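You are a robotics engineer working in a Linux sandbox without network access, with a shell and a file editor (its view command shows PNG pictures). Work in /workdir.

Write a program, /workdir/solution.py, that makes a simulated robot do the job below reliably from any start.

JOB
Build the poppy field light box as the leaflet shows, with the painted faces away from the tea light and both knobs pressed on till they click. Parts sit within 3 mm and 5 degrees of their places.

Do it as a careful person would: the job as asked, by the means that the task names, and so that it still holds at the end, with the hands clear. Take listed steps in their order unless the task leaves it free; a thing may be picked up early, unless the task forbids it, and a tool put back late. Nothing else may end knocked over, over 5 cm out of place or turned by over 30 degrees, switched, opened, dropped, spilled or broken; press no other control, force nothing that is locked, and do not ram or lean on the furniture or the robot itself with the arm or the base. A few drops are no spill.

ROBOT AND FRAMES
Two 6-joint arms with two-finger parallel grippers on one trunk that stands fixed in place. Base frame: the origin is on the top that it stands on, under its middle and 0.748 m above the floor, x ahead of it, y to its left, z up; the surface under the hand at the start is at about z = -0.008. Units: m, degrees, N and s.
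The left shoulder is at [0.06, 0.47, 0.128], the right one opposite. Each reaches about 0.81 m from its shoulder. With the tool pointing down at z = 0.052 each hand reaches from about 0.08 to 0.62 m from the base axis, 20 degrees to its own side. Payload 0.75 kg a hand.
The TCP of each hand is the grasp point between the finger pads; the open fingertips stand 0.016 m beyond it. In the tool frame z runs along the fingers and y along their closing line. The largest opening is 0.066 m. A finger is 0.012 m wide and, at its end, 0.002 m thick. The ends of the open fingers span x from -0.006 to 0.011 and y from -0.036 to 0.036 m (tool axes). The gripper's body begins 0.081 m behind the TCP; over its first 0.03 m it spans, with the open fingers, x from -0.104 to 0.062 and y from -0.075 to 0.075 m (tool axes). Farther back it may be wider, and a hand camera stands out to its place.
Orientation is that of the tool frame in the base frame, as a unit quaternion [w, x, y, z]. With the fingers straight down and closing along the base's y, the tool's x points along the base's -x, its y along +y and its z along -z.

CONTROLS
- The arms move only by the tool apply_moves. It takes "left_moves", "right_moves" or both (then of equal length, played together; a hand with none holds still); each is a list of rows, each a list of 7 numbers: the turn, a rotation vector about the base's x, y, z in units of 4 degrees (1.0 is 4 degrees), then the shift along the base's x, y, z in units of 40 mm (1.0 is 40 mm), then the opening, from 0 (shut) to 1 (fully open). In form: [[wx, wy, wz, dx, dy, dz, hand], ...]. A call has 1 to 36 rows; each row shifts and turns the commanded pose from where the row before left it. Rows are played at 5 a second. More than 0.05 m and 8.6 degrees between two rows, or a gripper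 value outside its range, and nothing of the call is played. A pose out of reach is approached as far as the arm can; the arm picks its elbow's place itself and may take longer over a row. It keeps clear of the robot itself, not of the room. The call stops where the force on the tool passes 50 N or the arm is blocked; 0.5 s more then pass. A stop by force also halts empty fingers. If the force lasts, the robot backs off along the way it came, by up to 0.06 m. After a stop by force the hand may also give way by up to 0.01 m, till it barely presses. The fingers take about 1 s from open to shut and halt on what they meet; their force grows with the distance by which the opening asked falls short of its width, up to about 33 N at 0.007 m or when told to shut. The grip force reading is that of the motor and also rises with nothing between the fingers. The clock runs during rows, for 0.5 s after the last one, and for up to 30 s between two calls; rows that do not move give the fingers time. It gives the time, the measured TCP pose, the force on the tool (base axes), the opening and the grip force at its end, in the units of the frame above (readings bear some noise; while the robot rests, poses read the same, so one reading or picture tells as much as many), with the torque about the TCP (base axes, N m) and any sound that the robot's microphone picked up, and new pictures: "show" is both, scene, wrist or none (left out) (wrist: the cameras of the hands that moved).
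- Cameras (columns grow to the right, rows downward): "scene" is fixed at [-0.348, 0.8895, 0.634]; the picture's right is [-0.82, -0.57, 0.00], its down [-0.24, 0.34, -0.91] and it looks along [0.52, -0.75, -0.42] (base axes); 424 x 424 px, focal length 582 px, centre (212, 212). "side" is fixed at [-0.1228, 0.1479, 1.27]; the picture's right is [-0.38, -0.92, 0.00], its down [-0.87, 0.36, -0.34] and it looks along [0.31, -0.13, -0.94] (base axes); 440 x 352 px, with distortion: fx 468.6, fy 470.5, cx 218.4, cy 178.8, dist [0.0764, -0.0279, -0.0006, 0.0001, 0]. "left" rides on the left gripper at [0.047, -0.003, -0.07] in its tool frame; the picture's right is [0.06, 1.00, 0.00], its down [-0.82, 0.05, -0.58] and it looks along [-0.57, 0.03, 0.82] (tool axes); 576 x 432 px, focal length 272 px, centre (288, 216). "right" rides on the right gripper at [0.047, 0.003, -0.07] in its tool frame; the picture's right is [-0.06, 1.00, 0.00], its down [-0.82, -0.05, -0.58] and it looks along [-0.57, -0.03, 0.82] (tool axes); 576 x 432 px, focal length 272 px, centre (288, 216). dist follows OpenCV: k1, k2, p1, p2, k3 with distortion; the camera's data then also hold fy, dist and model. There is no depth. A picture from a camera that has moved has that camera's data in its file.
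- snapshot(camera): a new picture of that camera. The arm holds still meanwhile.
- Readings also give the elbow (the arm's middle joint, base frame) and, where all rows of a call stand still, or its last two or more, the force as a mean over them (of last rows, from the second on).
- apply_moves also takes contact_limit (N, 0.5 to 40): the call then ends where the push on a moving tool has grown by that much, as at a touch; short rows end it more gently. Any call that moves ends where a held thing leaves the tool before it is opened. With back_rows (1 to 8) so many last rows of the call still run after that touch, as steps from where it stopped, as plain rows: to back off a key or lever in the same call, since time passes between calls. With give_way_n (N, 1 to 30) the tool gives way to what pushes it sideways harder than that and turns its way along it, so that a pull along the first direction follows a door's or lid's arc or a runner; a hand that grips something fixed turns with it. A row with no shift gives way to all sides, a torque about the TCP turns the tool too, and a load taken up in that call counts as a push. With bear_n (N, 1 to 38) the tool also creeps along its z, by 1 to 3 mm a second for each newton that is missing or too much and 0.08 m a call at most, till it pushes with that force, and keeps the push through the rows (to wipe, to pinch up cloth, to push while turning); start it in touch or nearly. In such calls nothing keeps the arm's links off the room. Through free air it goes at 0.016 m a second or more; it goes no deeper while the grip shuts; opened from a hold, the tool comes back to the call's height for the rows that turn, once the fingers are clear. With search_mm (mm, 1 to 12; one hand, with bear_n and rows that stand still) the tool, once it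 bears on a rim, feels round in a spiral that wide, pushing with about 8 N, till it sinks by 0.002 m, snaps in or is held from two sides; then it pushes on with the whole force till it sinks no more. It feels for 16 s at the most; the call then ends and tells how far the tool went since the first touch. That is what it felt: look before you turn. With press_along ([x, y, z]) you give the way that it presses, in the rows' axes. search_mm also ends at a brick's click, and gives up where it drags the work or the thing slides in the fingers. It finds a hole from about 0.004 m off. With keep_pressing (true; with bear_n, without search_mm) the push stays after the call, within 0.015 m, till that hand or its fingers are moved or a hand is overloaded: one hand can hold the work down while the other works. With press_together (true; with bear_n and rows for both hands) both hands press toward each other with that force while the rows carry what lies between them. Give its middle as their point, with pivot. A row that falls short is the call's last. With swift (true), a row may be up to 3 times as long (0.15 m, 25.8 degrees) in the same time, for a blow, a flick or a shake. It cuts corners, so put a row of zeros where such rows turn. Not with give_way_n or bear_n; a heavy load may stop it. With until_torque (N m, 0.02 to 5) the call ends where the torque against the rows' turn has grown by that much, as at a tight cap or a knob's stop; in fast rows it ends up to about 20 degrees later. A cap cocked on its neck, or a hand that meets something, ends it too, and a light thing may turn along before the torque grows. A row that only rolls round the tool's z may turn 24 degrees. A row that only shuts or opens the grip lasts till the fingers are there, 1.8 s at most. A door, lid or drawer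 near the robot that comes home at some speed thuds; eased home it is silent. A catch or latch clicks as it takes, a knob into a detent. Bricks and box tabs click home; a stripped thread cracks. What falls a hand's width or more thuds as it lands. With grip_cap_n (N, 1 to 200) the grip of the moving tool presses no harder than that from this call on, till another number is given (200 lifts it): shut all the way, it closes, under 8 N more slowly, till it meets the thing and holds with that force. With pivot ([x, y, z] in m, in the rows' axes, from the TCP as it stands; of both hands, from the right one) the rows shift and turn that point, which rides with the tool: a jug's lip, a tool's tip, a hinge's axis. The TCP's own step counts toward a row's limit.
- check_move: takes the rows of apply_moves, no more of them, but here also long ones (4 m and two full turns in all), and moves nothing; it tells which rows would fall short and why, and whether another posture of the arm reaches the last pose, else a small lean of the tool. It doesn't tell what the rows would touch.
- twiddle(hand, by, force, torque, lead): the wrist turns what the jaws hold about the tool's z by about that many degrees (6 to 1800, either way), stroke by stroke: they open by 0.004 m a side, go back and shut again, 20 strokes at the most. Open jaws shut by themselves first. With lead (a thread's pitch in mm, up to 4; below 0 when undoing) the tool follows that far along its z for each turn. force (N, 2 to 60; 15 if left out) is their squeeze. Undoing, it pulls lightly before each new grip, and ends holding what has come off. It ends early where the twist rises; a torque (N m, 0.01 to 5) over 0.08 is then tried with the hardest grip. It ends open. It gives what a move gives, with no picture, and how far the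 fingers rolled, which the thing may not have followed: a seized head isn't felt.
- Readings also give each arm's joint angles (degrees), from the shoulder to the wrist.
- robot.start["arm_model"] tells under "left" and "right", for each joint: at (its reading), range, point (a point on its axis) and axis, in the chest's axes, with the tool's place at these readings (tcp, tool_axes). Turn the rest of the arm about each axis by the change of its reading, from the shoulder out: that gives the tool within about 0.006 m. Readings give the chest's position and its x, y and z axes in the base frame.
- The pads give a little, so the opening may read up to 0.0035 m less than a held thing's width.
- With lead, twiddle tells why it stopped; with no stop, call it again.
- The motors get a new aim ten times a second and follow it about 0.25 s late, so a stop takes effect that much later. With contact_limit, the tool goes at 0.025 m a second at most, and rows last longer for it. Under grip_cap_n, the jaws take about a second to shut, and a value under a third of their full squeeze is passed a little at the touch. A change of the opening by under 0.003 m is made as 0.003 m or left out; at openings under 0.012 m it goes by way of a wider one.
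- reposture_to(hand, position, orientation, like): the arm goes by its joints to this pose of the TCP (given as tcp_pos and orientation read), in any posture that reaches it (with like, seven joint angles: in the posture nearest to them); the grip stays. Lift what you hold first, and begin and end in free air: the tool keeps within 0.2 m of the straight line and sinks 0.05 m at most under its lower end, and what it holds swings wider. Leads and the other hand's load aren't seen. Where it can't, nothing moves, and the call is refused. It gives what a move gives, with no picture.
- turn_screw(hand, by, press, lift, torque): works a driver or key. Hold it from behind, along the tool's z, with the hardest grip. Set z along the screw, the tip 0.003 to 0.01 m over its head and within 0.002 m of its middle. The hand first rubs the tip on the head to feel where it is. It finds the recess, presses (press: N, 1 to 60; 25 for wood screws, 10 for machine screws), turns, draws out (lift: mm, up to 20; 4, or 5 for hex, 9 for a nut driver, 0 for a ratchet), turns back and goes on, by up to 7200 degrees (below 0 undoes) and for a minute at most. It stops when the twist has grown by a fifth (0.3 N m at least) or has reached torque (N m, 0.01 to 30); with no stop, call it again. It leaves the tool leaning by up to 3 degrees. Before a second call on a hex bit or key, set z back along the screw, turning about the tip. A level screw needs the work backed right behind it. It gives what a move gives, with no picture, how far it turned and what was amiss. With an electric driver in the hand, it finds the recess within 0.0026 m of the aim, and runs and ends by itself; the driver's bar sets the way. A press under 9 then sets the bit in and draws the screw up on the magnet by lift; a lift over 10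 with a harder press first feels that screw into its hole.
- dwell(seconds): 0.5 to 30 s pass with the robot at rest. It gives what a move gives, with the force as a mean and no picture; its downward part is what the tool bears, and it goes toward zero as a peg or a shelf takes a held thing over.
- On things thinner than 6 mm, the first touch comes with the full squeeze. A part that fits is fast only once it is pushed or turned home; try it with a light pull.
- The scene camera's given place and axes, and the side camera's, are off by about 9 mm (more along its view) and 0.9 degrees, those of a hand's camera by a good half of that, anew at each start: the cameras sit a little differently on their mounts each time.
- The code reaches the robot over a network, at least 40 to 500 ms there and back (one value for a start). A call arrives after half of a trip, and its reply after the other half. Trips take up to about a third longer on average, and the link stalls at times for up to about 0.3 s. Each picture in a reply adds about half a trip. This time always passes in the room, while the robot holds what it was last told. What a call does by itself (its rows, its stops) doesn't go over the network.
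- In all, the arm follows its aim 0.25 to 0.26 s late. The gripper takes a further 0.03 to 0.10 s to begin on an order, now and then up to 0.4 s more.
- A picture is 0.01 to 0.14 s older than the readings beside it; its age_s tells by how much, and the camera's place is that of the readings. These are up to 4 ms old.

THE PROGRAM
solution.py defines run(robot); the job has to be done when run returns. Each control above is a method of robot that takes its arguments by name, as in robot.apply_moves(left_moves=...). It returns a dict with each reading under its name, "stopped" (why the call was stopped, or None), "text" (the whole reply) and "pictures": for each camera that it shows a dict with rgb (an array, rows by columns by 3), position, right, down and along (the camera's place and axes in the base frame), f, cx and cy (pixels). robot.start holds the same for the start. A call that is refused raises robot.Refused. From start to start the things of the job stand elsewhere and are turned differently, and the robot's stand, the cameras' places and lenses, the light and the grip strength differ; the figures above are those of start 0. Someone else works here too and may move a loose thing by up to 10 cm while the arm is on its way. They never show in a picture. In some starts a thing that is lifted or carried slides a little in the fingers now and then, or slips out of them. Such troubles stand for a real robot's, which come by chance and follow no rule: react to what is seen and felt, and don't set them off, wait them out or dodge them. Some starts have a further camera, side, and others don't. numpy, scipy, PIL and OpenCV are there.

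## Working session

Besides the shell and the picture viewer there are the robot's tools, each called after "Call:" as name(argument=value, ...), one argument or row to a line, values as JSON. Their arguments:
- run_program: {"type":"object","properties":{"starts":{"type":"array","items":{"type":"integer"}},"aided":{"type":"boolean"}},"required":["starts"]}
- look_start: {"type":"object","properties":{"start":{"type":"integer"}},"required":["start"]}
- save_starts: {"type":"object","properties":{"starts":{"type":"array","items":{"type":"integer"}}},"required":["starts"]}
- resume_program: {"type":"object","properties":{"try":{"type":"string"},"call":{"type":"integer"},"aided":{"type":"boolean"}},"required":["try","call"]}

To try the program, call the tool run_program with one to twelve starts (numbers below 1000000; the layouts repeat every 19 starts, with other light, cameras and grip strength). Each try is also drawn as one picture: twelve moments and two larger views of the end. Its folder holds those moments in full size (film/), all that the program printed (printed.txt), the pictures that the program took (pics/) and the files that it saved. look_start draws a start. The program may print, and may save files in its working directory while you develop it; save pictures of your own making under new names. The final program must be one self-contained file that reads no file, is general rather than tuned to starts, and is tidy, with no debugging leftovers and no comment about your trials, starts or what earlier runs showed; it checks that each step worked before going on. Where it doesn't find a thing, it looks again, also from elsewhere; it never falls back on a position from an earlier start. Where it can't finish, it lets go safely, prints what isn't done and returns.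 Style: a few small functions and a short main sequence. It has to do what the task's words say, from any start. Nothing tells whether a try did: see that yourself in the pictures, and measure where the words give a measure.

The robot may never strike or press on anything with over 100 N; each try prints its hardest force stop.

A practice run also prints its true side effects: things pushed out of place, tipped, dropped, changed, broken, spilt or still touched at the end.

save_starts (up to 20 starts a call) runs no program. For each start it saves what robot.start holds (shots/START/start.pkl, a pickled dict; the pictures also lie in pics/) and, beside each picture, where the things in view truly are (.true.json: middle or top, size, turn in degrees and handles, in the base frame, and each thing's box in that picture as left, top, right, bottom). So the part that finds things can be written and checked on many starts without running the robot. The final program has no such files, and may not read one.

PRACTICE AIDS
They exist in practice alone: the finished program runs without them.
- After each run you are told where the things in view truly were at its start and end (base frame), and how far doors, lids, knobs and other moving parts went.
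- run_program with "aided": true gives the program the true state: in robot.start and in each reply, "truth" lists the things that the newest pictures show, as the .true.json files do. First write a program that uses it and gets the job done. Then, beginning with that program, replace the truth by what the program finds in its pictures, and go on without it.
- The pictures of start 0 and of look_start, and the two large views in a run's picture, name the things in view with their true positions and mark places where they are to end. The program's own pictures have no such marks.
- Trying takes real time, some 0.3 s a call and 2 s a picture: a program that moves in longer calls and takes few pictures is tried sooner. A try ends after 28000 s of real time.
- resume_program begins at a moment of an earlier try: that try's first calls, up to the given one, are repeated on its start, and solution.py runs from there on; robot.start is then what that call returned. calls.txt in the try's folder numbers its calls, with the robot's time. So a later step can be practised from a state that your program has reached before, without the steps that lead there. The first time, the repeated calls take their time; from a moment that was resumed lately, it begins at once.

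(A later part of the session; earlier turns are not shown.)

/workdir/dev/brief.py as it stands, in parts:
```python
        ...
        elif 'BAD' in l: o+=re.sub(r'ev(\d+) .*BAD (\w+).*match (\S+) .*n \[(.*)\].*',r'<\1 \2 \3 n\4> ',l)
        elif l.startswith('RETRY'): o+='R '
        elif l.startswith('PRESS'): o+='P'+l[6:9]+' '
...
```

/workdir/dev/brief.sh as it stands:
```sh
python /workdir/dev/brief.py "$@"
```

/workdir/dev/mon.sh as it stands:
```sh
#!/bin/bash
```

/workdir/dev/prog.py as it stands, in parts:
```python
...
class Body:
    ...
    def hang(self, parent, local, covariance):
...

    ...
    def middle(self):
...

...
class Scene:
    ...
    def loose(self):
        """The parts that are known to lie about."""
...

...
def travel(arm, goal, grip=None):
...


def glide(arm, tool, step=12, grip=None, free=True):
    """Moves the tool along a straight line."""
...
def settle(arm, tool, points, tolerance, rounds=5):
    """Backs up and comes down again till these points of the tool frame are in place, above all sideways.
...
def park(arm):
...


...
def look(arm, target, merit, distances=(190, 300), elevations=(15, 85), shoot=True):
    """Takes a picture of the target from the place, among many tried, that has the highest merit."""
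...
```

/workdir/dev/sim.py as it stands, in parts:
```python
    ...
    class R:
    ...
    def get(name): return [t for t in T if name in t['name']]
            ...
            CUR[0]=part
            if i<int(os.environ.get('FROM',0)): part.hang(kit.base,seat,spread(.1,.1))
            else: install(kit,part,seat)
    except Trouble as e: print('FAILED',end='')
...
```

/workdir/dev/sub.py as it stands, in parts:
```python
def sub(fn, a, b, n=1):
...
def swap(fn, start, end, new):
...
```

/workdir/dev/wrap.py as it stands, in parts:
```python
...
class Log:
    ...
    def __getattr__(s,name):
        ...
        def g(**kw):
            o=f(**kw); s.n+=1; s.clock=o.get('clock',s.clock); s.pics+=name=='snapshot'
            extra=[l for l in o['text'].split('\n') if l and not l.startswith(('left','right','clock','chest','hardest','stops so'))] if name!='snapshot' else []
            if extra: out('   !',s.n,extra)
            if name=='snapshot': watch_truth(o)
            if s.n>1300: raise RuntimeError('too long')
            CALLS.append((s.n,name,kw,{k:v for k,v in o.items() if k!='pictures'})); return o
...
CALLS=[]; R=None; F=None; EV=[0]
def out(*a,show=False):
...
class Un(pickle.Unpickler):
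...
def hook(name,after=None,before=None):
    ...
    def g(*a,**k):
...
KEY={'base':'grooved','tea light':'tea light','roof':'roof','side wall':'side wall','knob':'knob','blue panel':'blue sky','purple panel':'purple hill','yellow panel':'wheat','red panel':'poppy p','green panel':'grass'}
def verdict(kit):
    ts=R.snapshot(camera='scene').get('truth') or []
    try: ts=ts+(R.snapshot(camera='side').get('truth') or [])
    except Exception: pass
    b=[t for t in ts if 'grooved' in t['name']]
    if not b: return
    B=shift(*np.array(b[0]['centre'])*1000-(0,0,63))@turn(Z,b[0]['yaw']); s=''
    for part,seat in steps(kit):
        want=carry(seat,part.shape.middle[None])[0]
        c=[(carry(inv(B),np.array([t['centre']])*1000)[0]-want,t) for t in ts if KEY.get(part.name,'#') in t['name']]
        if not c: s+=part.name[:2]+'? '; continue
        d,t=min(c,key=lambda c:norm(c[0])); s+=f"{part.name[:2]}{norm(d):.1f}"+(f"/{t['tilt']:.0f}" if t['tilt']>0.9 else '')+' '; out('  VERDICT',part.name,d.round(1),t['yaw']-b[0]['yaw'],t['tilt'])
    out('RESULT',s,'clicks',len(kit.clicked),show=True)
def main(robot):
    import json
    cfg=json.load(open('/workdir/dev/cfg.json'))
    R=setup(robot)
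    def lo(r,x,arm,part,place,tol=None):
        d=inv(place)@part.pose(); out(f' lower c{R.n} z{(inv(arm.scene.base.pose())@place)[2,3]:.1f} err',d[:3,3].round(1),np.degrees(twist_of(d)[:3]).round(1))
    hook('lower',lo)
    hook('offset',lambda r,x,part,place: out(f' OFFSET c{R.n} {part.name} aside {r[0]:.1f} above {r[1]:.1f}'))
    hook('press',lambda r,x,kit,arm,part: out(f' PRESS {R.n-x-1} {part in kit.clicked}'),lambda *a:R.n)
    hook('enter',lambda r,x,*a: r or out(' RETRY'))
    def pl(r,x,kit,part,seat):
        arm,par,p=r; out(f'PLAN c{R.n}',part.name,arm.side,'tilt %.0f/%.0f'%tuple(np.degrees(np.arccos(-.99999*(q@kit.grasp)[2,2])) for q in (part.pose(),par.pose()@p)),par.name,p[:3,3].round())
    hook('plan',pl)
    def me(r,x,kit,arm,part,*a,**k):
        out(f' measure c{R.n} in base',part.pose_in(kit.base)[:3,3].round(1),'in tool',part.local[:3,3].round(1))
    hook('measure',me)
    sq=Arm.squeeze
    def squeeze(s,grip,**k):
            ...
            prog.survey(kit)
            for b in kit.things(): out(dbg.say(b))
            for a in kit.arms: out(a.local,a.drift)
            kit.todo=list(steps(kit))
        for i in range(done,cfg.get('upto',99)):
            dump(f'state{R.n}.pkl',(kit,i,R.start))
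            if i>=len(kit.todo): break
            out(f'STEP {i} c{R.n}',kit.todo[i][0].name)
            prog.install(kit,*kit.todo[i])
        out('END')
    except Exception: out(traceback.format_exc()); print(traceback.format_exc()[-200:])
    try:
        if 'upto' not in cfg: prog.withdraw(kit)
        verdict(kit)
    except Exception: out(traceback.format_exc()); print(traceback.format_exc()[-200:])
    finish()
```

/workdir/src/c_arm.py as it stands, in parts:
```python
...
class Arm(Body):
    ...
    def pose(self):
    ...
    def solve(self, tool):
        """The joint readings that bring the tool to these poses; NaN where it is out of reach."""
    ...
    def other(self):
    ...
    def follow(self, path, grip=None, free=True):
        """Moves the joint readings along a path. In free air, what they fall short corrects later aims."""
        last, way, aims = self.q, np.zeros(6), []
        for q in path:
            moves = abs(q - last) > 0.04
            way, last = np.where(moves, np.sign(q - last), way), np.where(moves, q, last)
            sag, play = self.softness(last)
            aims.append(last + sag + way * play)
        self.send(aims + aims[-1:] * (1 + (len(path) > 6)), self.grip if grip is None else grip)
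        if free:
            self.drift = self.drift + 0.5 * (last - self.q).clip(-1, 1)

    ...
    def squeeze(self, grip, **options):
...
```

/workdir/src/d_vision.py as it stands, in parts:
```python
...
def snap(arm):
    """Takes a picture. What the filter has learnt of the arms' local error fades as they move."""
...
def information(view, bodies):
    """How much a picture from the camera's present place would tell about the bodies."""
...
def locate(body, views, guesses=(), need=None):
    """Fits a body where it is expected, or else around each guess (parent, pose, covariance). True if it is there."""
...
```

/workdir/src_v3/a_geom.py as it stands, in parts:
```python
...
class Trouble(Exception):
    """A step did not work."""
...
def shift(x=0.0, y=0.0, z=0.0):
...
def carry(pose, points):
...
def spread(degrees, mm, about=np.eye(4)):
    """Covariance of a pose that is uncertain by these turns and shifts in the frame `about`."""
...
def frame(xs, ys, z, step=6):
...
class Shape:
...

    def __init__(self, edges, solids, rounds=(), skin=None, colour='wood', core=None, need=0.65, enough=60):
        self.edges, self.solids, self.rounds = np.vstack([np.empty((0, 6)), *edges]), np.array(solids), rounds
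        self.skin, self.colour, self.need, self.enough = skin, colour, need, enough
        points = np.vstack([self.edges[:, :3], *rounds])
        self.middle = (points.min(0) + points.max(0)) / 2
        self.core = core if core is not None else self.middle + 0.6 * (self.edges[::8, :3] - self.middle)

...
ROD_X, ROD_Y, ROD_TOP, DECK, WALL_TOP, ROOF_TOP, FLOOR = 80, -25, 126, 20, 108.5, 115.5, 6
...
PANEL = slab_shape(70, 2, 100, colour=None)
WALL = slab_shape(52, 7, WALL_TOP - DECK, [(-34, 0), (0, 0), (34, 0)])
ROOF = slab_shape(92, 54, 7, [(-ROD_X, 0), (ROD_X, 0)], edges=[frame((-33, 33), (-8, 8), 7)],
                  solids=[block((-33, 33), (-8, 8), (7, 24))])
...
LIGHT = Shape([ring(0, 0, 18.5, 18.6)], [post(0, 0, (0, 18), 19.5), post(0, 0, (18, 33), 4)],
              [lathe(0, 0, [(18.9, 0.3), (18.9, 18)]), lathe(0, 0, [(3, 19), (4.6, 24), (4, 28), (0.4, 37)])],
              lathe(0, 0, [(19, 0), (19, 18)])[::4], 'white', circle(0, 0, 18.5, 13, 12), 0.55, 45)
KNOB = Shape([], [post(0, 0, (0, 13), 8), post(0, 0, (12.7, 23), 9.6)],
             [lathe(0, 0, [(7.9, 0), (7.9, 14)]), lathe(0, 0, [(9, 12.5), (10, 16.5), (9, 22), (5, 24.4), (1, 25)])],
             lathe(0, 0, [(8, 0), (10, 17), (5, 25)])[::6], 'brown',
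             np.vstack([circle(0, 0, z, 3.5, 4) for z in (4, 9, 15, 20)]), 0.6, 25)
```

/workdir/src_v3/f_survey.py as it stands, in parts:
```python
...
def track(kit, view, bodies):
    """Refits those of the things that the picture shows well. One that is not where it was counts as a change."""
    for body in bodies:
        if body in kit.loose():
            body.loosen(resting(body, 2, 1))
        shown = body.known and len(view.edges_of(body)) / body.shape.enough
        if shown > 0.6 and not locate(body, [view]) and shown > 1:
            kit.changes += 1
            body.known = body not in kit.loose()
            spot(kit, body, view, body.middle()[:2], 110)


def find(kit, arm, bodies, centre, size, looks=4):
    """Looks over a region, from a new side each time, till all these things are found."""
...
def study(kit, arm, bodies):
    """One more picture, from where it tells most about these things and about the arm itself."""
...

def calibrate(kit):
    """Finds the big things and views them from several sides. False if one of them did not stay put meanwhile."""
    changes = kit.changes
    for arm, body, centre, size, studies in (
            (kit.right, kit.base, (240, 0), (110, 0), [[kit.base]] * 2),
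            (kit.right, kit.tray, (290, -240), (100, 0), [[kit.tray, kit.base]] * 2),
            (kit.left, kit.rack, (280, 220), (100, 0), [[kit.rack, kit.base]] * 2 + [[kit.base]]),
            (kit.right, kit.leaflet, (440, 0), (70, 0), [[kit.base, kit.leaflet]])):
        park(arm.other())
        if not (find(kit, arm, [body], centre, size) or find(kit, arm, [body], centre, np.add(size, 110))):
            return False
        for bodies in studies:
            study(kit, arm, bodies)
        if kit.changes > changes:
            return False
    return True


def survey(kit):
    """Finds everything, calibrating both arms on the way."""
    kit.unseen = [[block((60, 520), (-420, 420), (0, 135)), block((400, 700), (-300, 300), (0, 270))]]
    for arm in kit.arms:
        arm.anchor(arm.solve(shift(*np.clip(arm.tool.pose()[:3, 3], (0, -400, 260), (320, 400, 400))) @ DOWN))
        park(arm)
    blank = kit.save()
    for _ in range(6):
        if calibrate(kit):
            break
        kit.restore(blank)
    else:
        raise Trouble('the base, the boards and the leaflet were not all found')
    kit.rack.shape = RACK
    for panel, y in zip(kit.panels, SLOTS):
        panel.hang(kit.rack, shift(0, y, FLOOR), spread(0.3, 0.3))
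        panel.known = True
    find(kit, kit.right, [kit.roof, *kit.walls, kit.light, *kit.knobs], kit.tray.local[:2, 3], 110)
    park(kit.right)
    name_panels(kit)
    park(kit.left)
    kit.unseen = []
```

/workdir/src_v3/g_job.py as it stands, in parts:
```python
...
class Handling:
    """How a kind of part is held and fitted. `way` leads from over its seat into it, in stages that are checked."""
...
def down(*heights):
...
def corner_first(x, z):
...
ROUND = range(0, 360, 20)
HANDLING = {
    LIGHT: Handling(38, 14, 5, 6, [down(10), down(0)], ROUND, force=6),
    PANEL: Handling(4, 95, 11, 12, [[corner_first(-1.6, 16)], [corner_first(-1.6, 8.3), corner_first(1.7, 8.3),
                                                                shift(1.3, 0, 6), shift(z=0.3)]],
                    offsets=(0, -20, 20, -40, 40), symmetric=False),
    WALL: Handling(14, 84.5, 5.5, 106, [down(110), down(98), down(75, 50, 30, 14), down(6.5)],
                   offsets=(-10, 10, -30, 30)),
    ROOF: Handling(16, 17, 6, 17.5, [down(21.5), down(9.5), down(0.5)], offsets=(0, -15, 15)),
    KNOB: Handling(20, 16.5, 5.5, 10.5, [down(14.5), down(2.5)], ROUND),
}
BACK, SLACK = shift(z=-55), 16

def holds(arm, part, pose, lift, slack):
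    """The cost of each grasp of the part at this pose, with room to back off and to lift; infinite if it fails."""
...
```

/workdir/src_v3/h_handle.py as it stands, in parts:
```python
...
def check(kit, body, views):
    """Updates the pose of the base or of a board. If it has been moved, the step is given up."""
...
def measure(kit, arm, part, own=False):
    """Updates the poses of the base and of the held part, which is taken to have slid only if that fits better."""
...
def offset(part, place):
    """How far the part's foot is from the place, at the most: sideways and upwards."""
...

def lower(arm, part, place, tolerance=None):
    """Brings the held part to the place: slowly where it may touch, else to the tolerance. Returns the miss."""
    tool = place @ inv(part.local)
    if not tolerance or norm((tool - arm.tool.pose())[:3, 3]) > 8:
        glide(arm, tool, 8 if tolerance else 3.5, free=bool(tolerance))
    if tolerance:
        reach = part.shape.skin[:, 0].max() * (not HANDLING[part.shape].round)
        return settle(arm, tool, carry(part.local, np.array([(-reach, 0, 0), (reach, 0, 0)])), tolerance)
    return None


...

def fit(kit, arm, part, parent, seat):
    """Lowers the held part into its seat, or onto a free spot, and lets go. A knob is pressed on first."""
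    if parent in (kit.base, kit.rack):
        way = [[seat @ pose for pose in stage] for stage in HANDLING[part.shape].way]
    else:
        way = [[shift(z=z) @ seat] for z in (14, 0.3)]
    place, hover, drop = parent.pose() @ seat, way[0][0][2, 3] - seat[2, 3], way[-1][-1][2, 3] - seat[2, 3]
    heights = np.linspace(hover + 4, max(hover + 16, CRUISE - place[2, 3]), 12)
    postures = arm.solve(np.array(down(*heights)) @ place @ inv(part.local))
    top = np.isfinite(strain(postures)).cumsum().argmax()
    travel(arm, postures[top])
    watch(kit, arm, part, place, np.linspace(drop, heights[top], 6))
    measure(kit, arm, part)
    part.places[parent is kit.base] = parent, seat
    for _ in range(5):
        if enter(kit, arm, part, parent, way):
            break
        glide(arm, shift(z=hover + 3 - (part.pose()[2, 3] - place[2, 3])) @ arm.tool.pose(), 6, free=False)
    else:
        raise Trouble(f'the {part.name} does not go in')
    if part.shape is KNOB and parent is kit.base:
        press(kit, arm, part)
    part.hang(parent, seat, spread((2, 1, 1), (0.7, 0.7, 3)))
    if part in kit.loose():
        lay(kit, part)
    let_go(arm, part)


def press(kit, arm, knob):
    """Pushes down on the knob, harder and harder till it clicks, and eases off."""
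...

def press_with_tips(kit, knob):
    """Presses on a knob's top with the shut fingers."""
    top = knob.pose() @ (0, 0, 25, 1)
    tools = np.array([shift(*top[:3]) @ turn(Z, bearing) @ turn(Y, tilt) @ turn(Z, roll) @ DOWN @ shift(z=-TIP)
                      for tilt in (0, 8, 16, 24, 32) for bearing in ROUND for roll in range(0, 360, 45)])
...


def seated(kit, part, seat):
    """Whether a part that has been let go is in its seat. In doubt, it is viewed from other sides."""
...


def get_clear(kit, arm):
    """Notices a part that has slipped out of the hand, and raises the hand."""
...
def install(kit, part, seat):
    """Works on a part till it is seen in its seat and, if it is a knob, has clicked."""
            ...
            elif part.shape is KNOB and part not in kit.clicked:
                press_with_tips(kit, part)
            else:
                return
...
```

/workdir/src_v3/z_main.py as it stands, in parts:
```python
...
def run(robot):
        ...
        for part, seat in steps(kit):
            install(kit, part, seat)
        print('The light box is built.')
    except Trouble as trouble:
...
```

```bash
cd /workdir/dev && python - <<'EOF'
from sub import *
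sub('src/c_arm.py',"            moves = abs(q - last) > 0.04\n","            moves = (abs(q - last) > 0.08) | (np.sign(q - last) == way)\n")
swap('src/g_job.py',"HANDLING = {","BACK, SLACK",'''HANDLING = {
    LIGHT: Handling(38, 14, 5, 6, [down(10), down(2, 0)], ROUND, force=6),
    PANEL: Handling(4, 95, 11, 12, [[corner_first(-1.8, 16)], [corner_first(-1.8, 7.8), corner_first(1.7, 7.8),
                                                                shift(1.5, 0, 6.5), shift(z=0.3)]],
                    offsets=(0, -20, 20, -40, 40), symmetric=False),
    WALL: Handling(14, 84.5, 5.5, 106, [down(110), down(102, 97), down(75, 50, 30, 14), down(6)],
                   offsets=(-10, 10, -30, 30)),
    ROOF: Handling(16, 17, 6, 17.5, [down(21.5), down(13.5, 9.5), down(0.5)], offsets=(0, -15, 15)),
    KNOB: Handling(20, 16.5, 5.5, 10.5, [down(14.5), down(6.5, 2.5)], ROUND),
}
''')
swap('src/h_handle.py',"def lower(","def fit(",'''def align(arm, part, place, tolerance):
    """Brings the held part to a place in free air."""
    tool, reach = place @ inv(part.local), part.shape.skin[:, 0].max() * (not HANDLING[part.shape].round)
    if norm((tool - arm.tool.pose())[:3, 3]) > 8:
        glide(arm, tool, 8)
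    settle(arm, tool, carry(part.local, np.array([(-reach, 0, 0), (reach, 0, 0)])), tolerance)


def lower(arm, part, place):
    """Eases the held part to a place where it may touch, making up for what it falls short. False if it catches."""
    extra = np.zeros(3)
    for _ in range(3):
        glide(arm, shift(*extra) @ place @ inv(part.local), 3.5, free=False)
        miss = (place - part.pose())[:3, 3]
        if miss[2] > -1.8 and norm(miss[:2]) < 2.2:
            break
        extra = extra + miss.clip(-1.2, 1.2) * (1, 1, 0.7)
    return miss[2] > -2.6


def enter(kit, arm, part, parent, way):
    """Leads the held part along its way, given in the parent's frame. False as soon as it catches."""
    align(arm, part, shift(z=2) @ parent.pose() @ way[0][0], 3)
    measure(kit, arm, part, own=True)
    align(arm, part, parent.pose() @ way[0][0], 0.75 if parent.shape else 2)
    for stage in way[1:]:
        places = parent.pose() @ stage
        if len(stage) > 2 and part.shape is WALL:
            for place in places:
                align(arm, part, place, 1.2)
        elif not all(lower(arm, part, place) for place in places) or part in kit.clicked:
            return part in kit.clicked
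        measure(kit, arm, part)
        aside, above = offset(part, parent.pose() @ stage[-1])
        if aside > 2.5 or above > 4:
            return part in kit.clicked
    return True


''')
swap('src/h_handle.py',"def press_with_tips(","def seated(",'''def touch(kit, part, pose):
    """Sets shut fingers where they would hold the part if it had this pose on the base. Returns their arm."""
    how = HANDLING[part.shape]
    costs = np.array([holds(arm, part, shift(z=8) @ kit.base.pose() @ pose, 30, -how.width) for arm in kit.arms])
    if not np.isfinite(costs.min()):
        raise Trouble(f'no way to reach the {part.name}')
    hand, side, way = np.unravel_index(costs.argmin(), costs.shape)
    arm = kit.worker = kit.arms[hand]
    park(arm.other())
    travel(arm, arm.solve(shift(z=38) @ kit.base.pose() @ pose @ how.grasps[side, way]), 50)
    view = snap(arm)
    check(kit, kit.base, [view])
    locate(part, [view])
    tool = kit.base.pose() @ pose @ how.grasps[side, way]
    arm.squeeze(0)
    glide(arm, shift(z=8) @ tool, 8)
    settle(arm, shift(z=8) @ tool, how.pinch[None, :3, 3], 0.8)
    glide(arm, tool, 3, free=False)
    return arm


def straighten(kit):
    """Strokes upright the panels that have come to lean in their grooves."""
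    seats = {panel: panel.places[True][1] for panel in kit.panels}
    for arm in kit.arms * 5:
        try:
            get_clear(kit, kit.worker)
            park(arm.other())
            for panel, seat in seats.items():
                panel.hang(kit.base, seat, spread((2.2, 0.1, 0.2), (0.5, 0.3, 0.3)))
            top = (kit.base.pose() @ (0, ROD_Y, WALL_TOP, 1))[:3]
            view = look(arm, top, lambda view: information(view, [kit.base, *seats]), (130, 220), (45, 88))
            check(kit, kit.base, [view])
            found = [panel for panel in seats if locate(panel, [view])]
            leans = {(inv(seats[panel]) @ panel.local @ (0, 0, 100, 1))[1]: panel for panel in found}
            lean = max(leans, key=abs, default=0)
            if 3.5 < abs(lean) < 10:
                seat, side = seats[leans[lean]], np.sign(lean)
                arm = touch(kit, leans[lean], seat @ shift(0, lean + 6 * side, 12.5))
                stroke = kit.base.pose()[:3, 1] * (-lean - 0.5 * side)
                glide(arm, shift(*stroke) @ arm.tool.pose(), 1.5, free=False)
            elif len(found) == len(seats) and abs(lean) < 10:
                return
        except Trouble:
            continue
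    print('Not sure that all panels stand upright.')


''')
sub('src/h_handle.py',"                press_with_tips(kit, part)\n","                press(kit, touch(kit, part, shift(z=15) @ part.local), part)\n")
sub('src/z_main.py',"            install(kit, part, seat)\n","            if part is kit.roof:\n                straighten(kit)\n            install(kit, part, seat)\n")
sub('dev/wrap.py',"            prog.install(kit,*kit.todo[i])","            if i==8: prog.straighten(kit); out('LEANS',[round((inv(p.places[True][1])@p.local@(0,0,100,1))[1]) for p in kit.panels])\n            prog.install(kit,*kit.todo[i])")
sub('dev/wrap.py',"    hook('lower',lo)\n","    hook('lower',lambda r,n,*a:(lo(r,n,*a),out(f' NUDGE {R.n-n} {r}') if R.n-n>1 else 0),lambda *a:R.n); hook('align',lo)\n    hook('touch',lambda r,x,kit,part,pose: out(' TOUCH',part.name))\n")
sub('dev/wrap.py',"'in tool',part.local[:3,3].round(1))","'in tool',part.local[:3,3].round(1))\n        ts=CALLS[-1][3].get('truth') or []; g=lambda b:[min(c,key=lambda c:norm(c-b.middle()))-b.middle() for c in [[np.array(t['centre'])*1000 for t in ts if KEY[b.name] in t['name']]] if c]\n        if g(part) and g(kit.base): out(' BIAS',part.name.split()[-1],int(bool(k)),*((g(part)[0]-g(kit.base)[0])@kit.base.pose()[:3,:3]).round(1))")
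sub('dev/wrap.py',"'hardest','stops so'","'hardest','stops so','head pan'")
sub('dev/wrap.py',"want=carry(seat,part.shape.middle[None])[0]","want=carry(seat,part.shape.middle[None])[0]+(0,0,9*(part is kit.roof))")
sub('dev/brief.py',"        elif l.startswith('RETRY')","        elif l.startswith('NUDGE'): o+='n'+l[6]+('' if 'True' in l else '!')+' '\n        elif l.startswith(('TOUCH','LEANS')): o+=l.replace(', ',',')+' '\n        elif l.startswith('RETRY')")
sub('dev/sim.py',"            else: install(kit,part,seat)","            else:\n                if i==8: straighten(kit); [print(touch(kit,p,p.local@shift(0,12,12.5)).side[0],end='') or get_clear(kit,kit.worker) for p in kit.panels[::4]]\n                install(kit,part,seat)\n                if i>8: touch(kit,part,shift(z=15)@part.local)")
sub('dev/sim.py',"part.hang(kit.base,seat,spread(.1,.1))","part.hang(kit.base,seat,spread(.1,.1)); part.places[True]=kit.base,seat")
# survey
swap('src/f_survey.py',"def calibrate(kit):","def survey(",'''def calibrate(kit):
    """Finds the big things and views them from several sides. False if one of them did not stay put meanwhile."""
    changes = kit.changes
    for arm, bodies, centre, size, studies in (
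            (kit.right, [kit.base], (240, 0), (110, 0), [[kit.base]]),
            (kit.right, [kit.tray], (290, -240), (100, 0), []),
            (kit.right, [*kit.walls, kit.roof], (290, -210), 110, [[kit.tray, kit.base]] * 2 + [[kit.base]]),
            (kit.left, [kit.rack], (280, 220), (100, 0), [[kit.rack, kit.base]] * 2 + [[kit.base]]),
            (kit.right, [kit.leaflet], (440, 0), (70, 0), [[kit.base, kit.leaflet]])):
        park(arm.other())
        if not (find(kit, arm, bodies, centre, size) or find(kit, arm, bodies, centre, np.add(size, 110))):
            return False
        for group in studies:
            study(kit, arm, group)
        if kit.changes > changes:
            return False
    return True


''')
sub('src/f_survey.py',"        if shown > 0.6 and not locate(body, [view]) and shown > 1:\n            kit.changes += 1\n            body.known = body not in kit.loose()\n","        if shown > 0.6 and not locate(body, [view], need=0.56) and shown > 1.3:\n            body.known = body not in kit.loose()\n            kit.changes += body.known\n")
sub('src/a_geom.py',"need=0.65, enough=60","need=0.62, enough=60")
EOF
./build.sh; export OMP_NUM_THREADS=1; (FROM=8 timeout 550 python sim.py 0 1 2 3 4 5 6 7 8 9 > o1.txt 2>&1 & FROM=8 timeout 550 python sim.py 10 11 12 13 14 15 16 17 18 > o2.txt 2>&1; wait; cat o1.txt o2.txt | cut -c1-200)
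```

```text
0: lrro:r0/0 kn:r33/50 kn:r0/0 3s
1: llro:r0/0 kn:r33/50 kn:r10/10 3s
2: rrro:r10/10 kn:r3/3>[ 188 -210] kn:r43/40 kn:r10/10 5s
3: rlro:r10/10 kn:r0/0 kn:r10/10 3s
4: rlro:r10/10 kn:r7/7>[ 172 -178] kn:r33/50 kn:r43/40 6s
5: llro:r10/10 kn:r30/30 kn:r0/0 3s
6: rrro:r10/10 kn:r0/0 kn:r10/10 3s
7: lrro:r10/10 kn:r23/60 kn:r10/10 3s
8: rrro:r0/0 kn:r10/10 kn:r0/0 3s
9: llro:r0/0 kn:r3/3>[ 228 -170] kn:r43/40 kn:r43/40 6s
10: llro:r0/0 kn:r20/20 kn:r13/70 4s
11: llro:r10/10 kn:r33/50 kn:r0/0 3s
12: llro:r10/10 kn:r20/20 kn:r3/80 5s
13: rlro:r20/20 kn:r33/50 kn:r7/7>[ 200 -182] kn:l33/50 6s
14: llro:r10/10 kn:r33/50 kn:r43/40 3s
15: rlro:r0/0 kn:r20/20 kn:r13/70 3s
16: lrro:r0/0 kn:r20/20 kn:r0/0 3s
17: rrro:r10/10 kn:r10/10 kn:r3/80 4s
18: lrro:r0/0 kn:r0/0 kn:r10/10 3s
```

```bash
cd /workdir && ls -la dev/mon.* ; pgrep -af mon.sh; tail -n 50 dev/mon.txt | awk 'NR%10==0'; setsid nohup bash /workdir/dev/mon.sh >/dev/null 2>&1 < /dev/null & sleep 2; cat dev/mon.txt; du -sh runs
```

```text
-rwxr-xr-x 1 agent agent 157 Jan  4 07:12 dev/mon.sh
2.9G	runstail: cannot open 'dev/mon.txt' for reading: No such file or directory
cat: dev/mon.txt: No such file or directory
```

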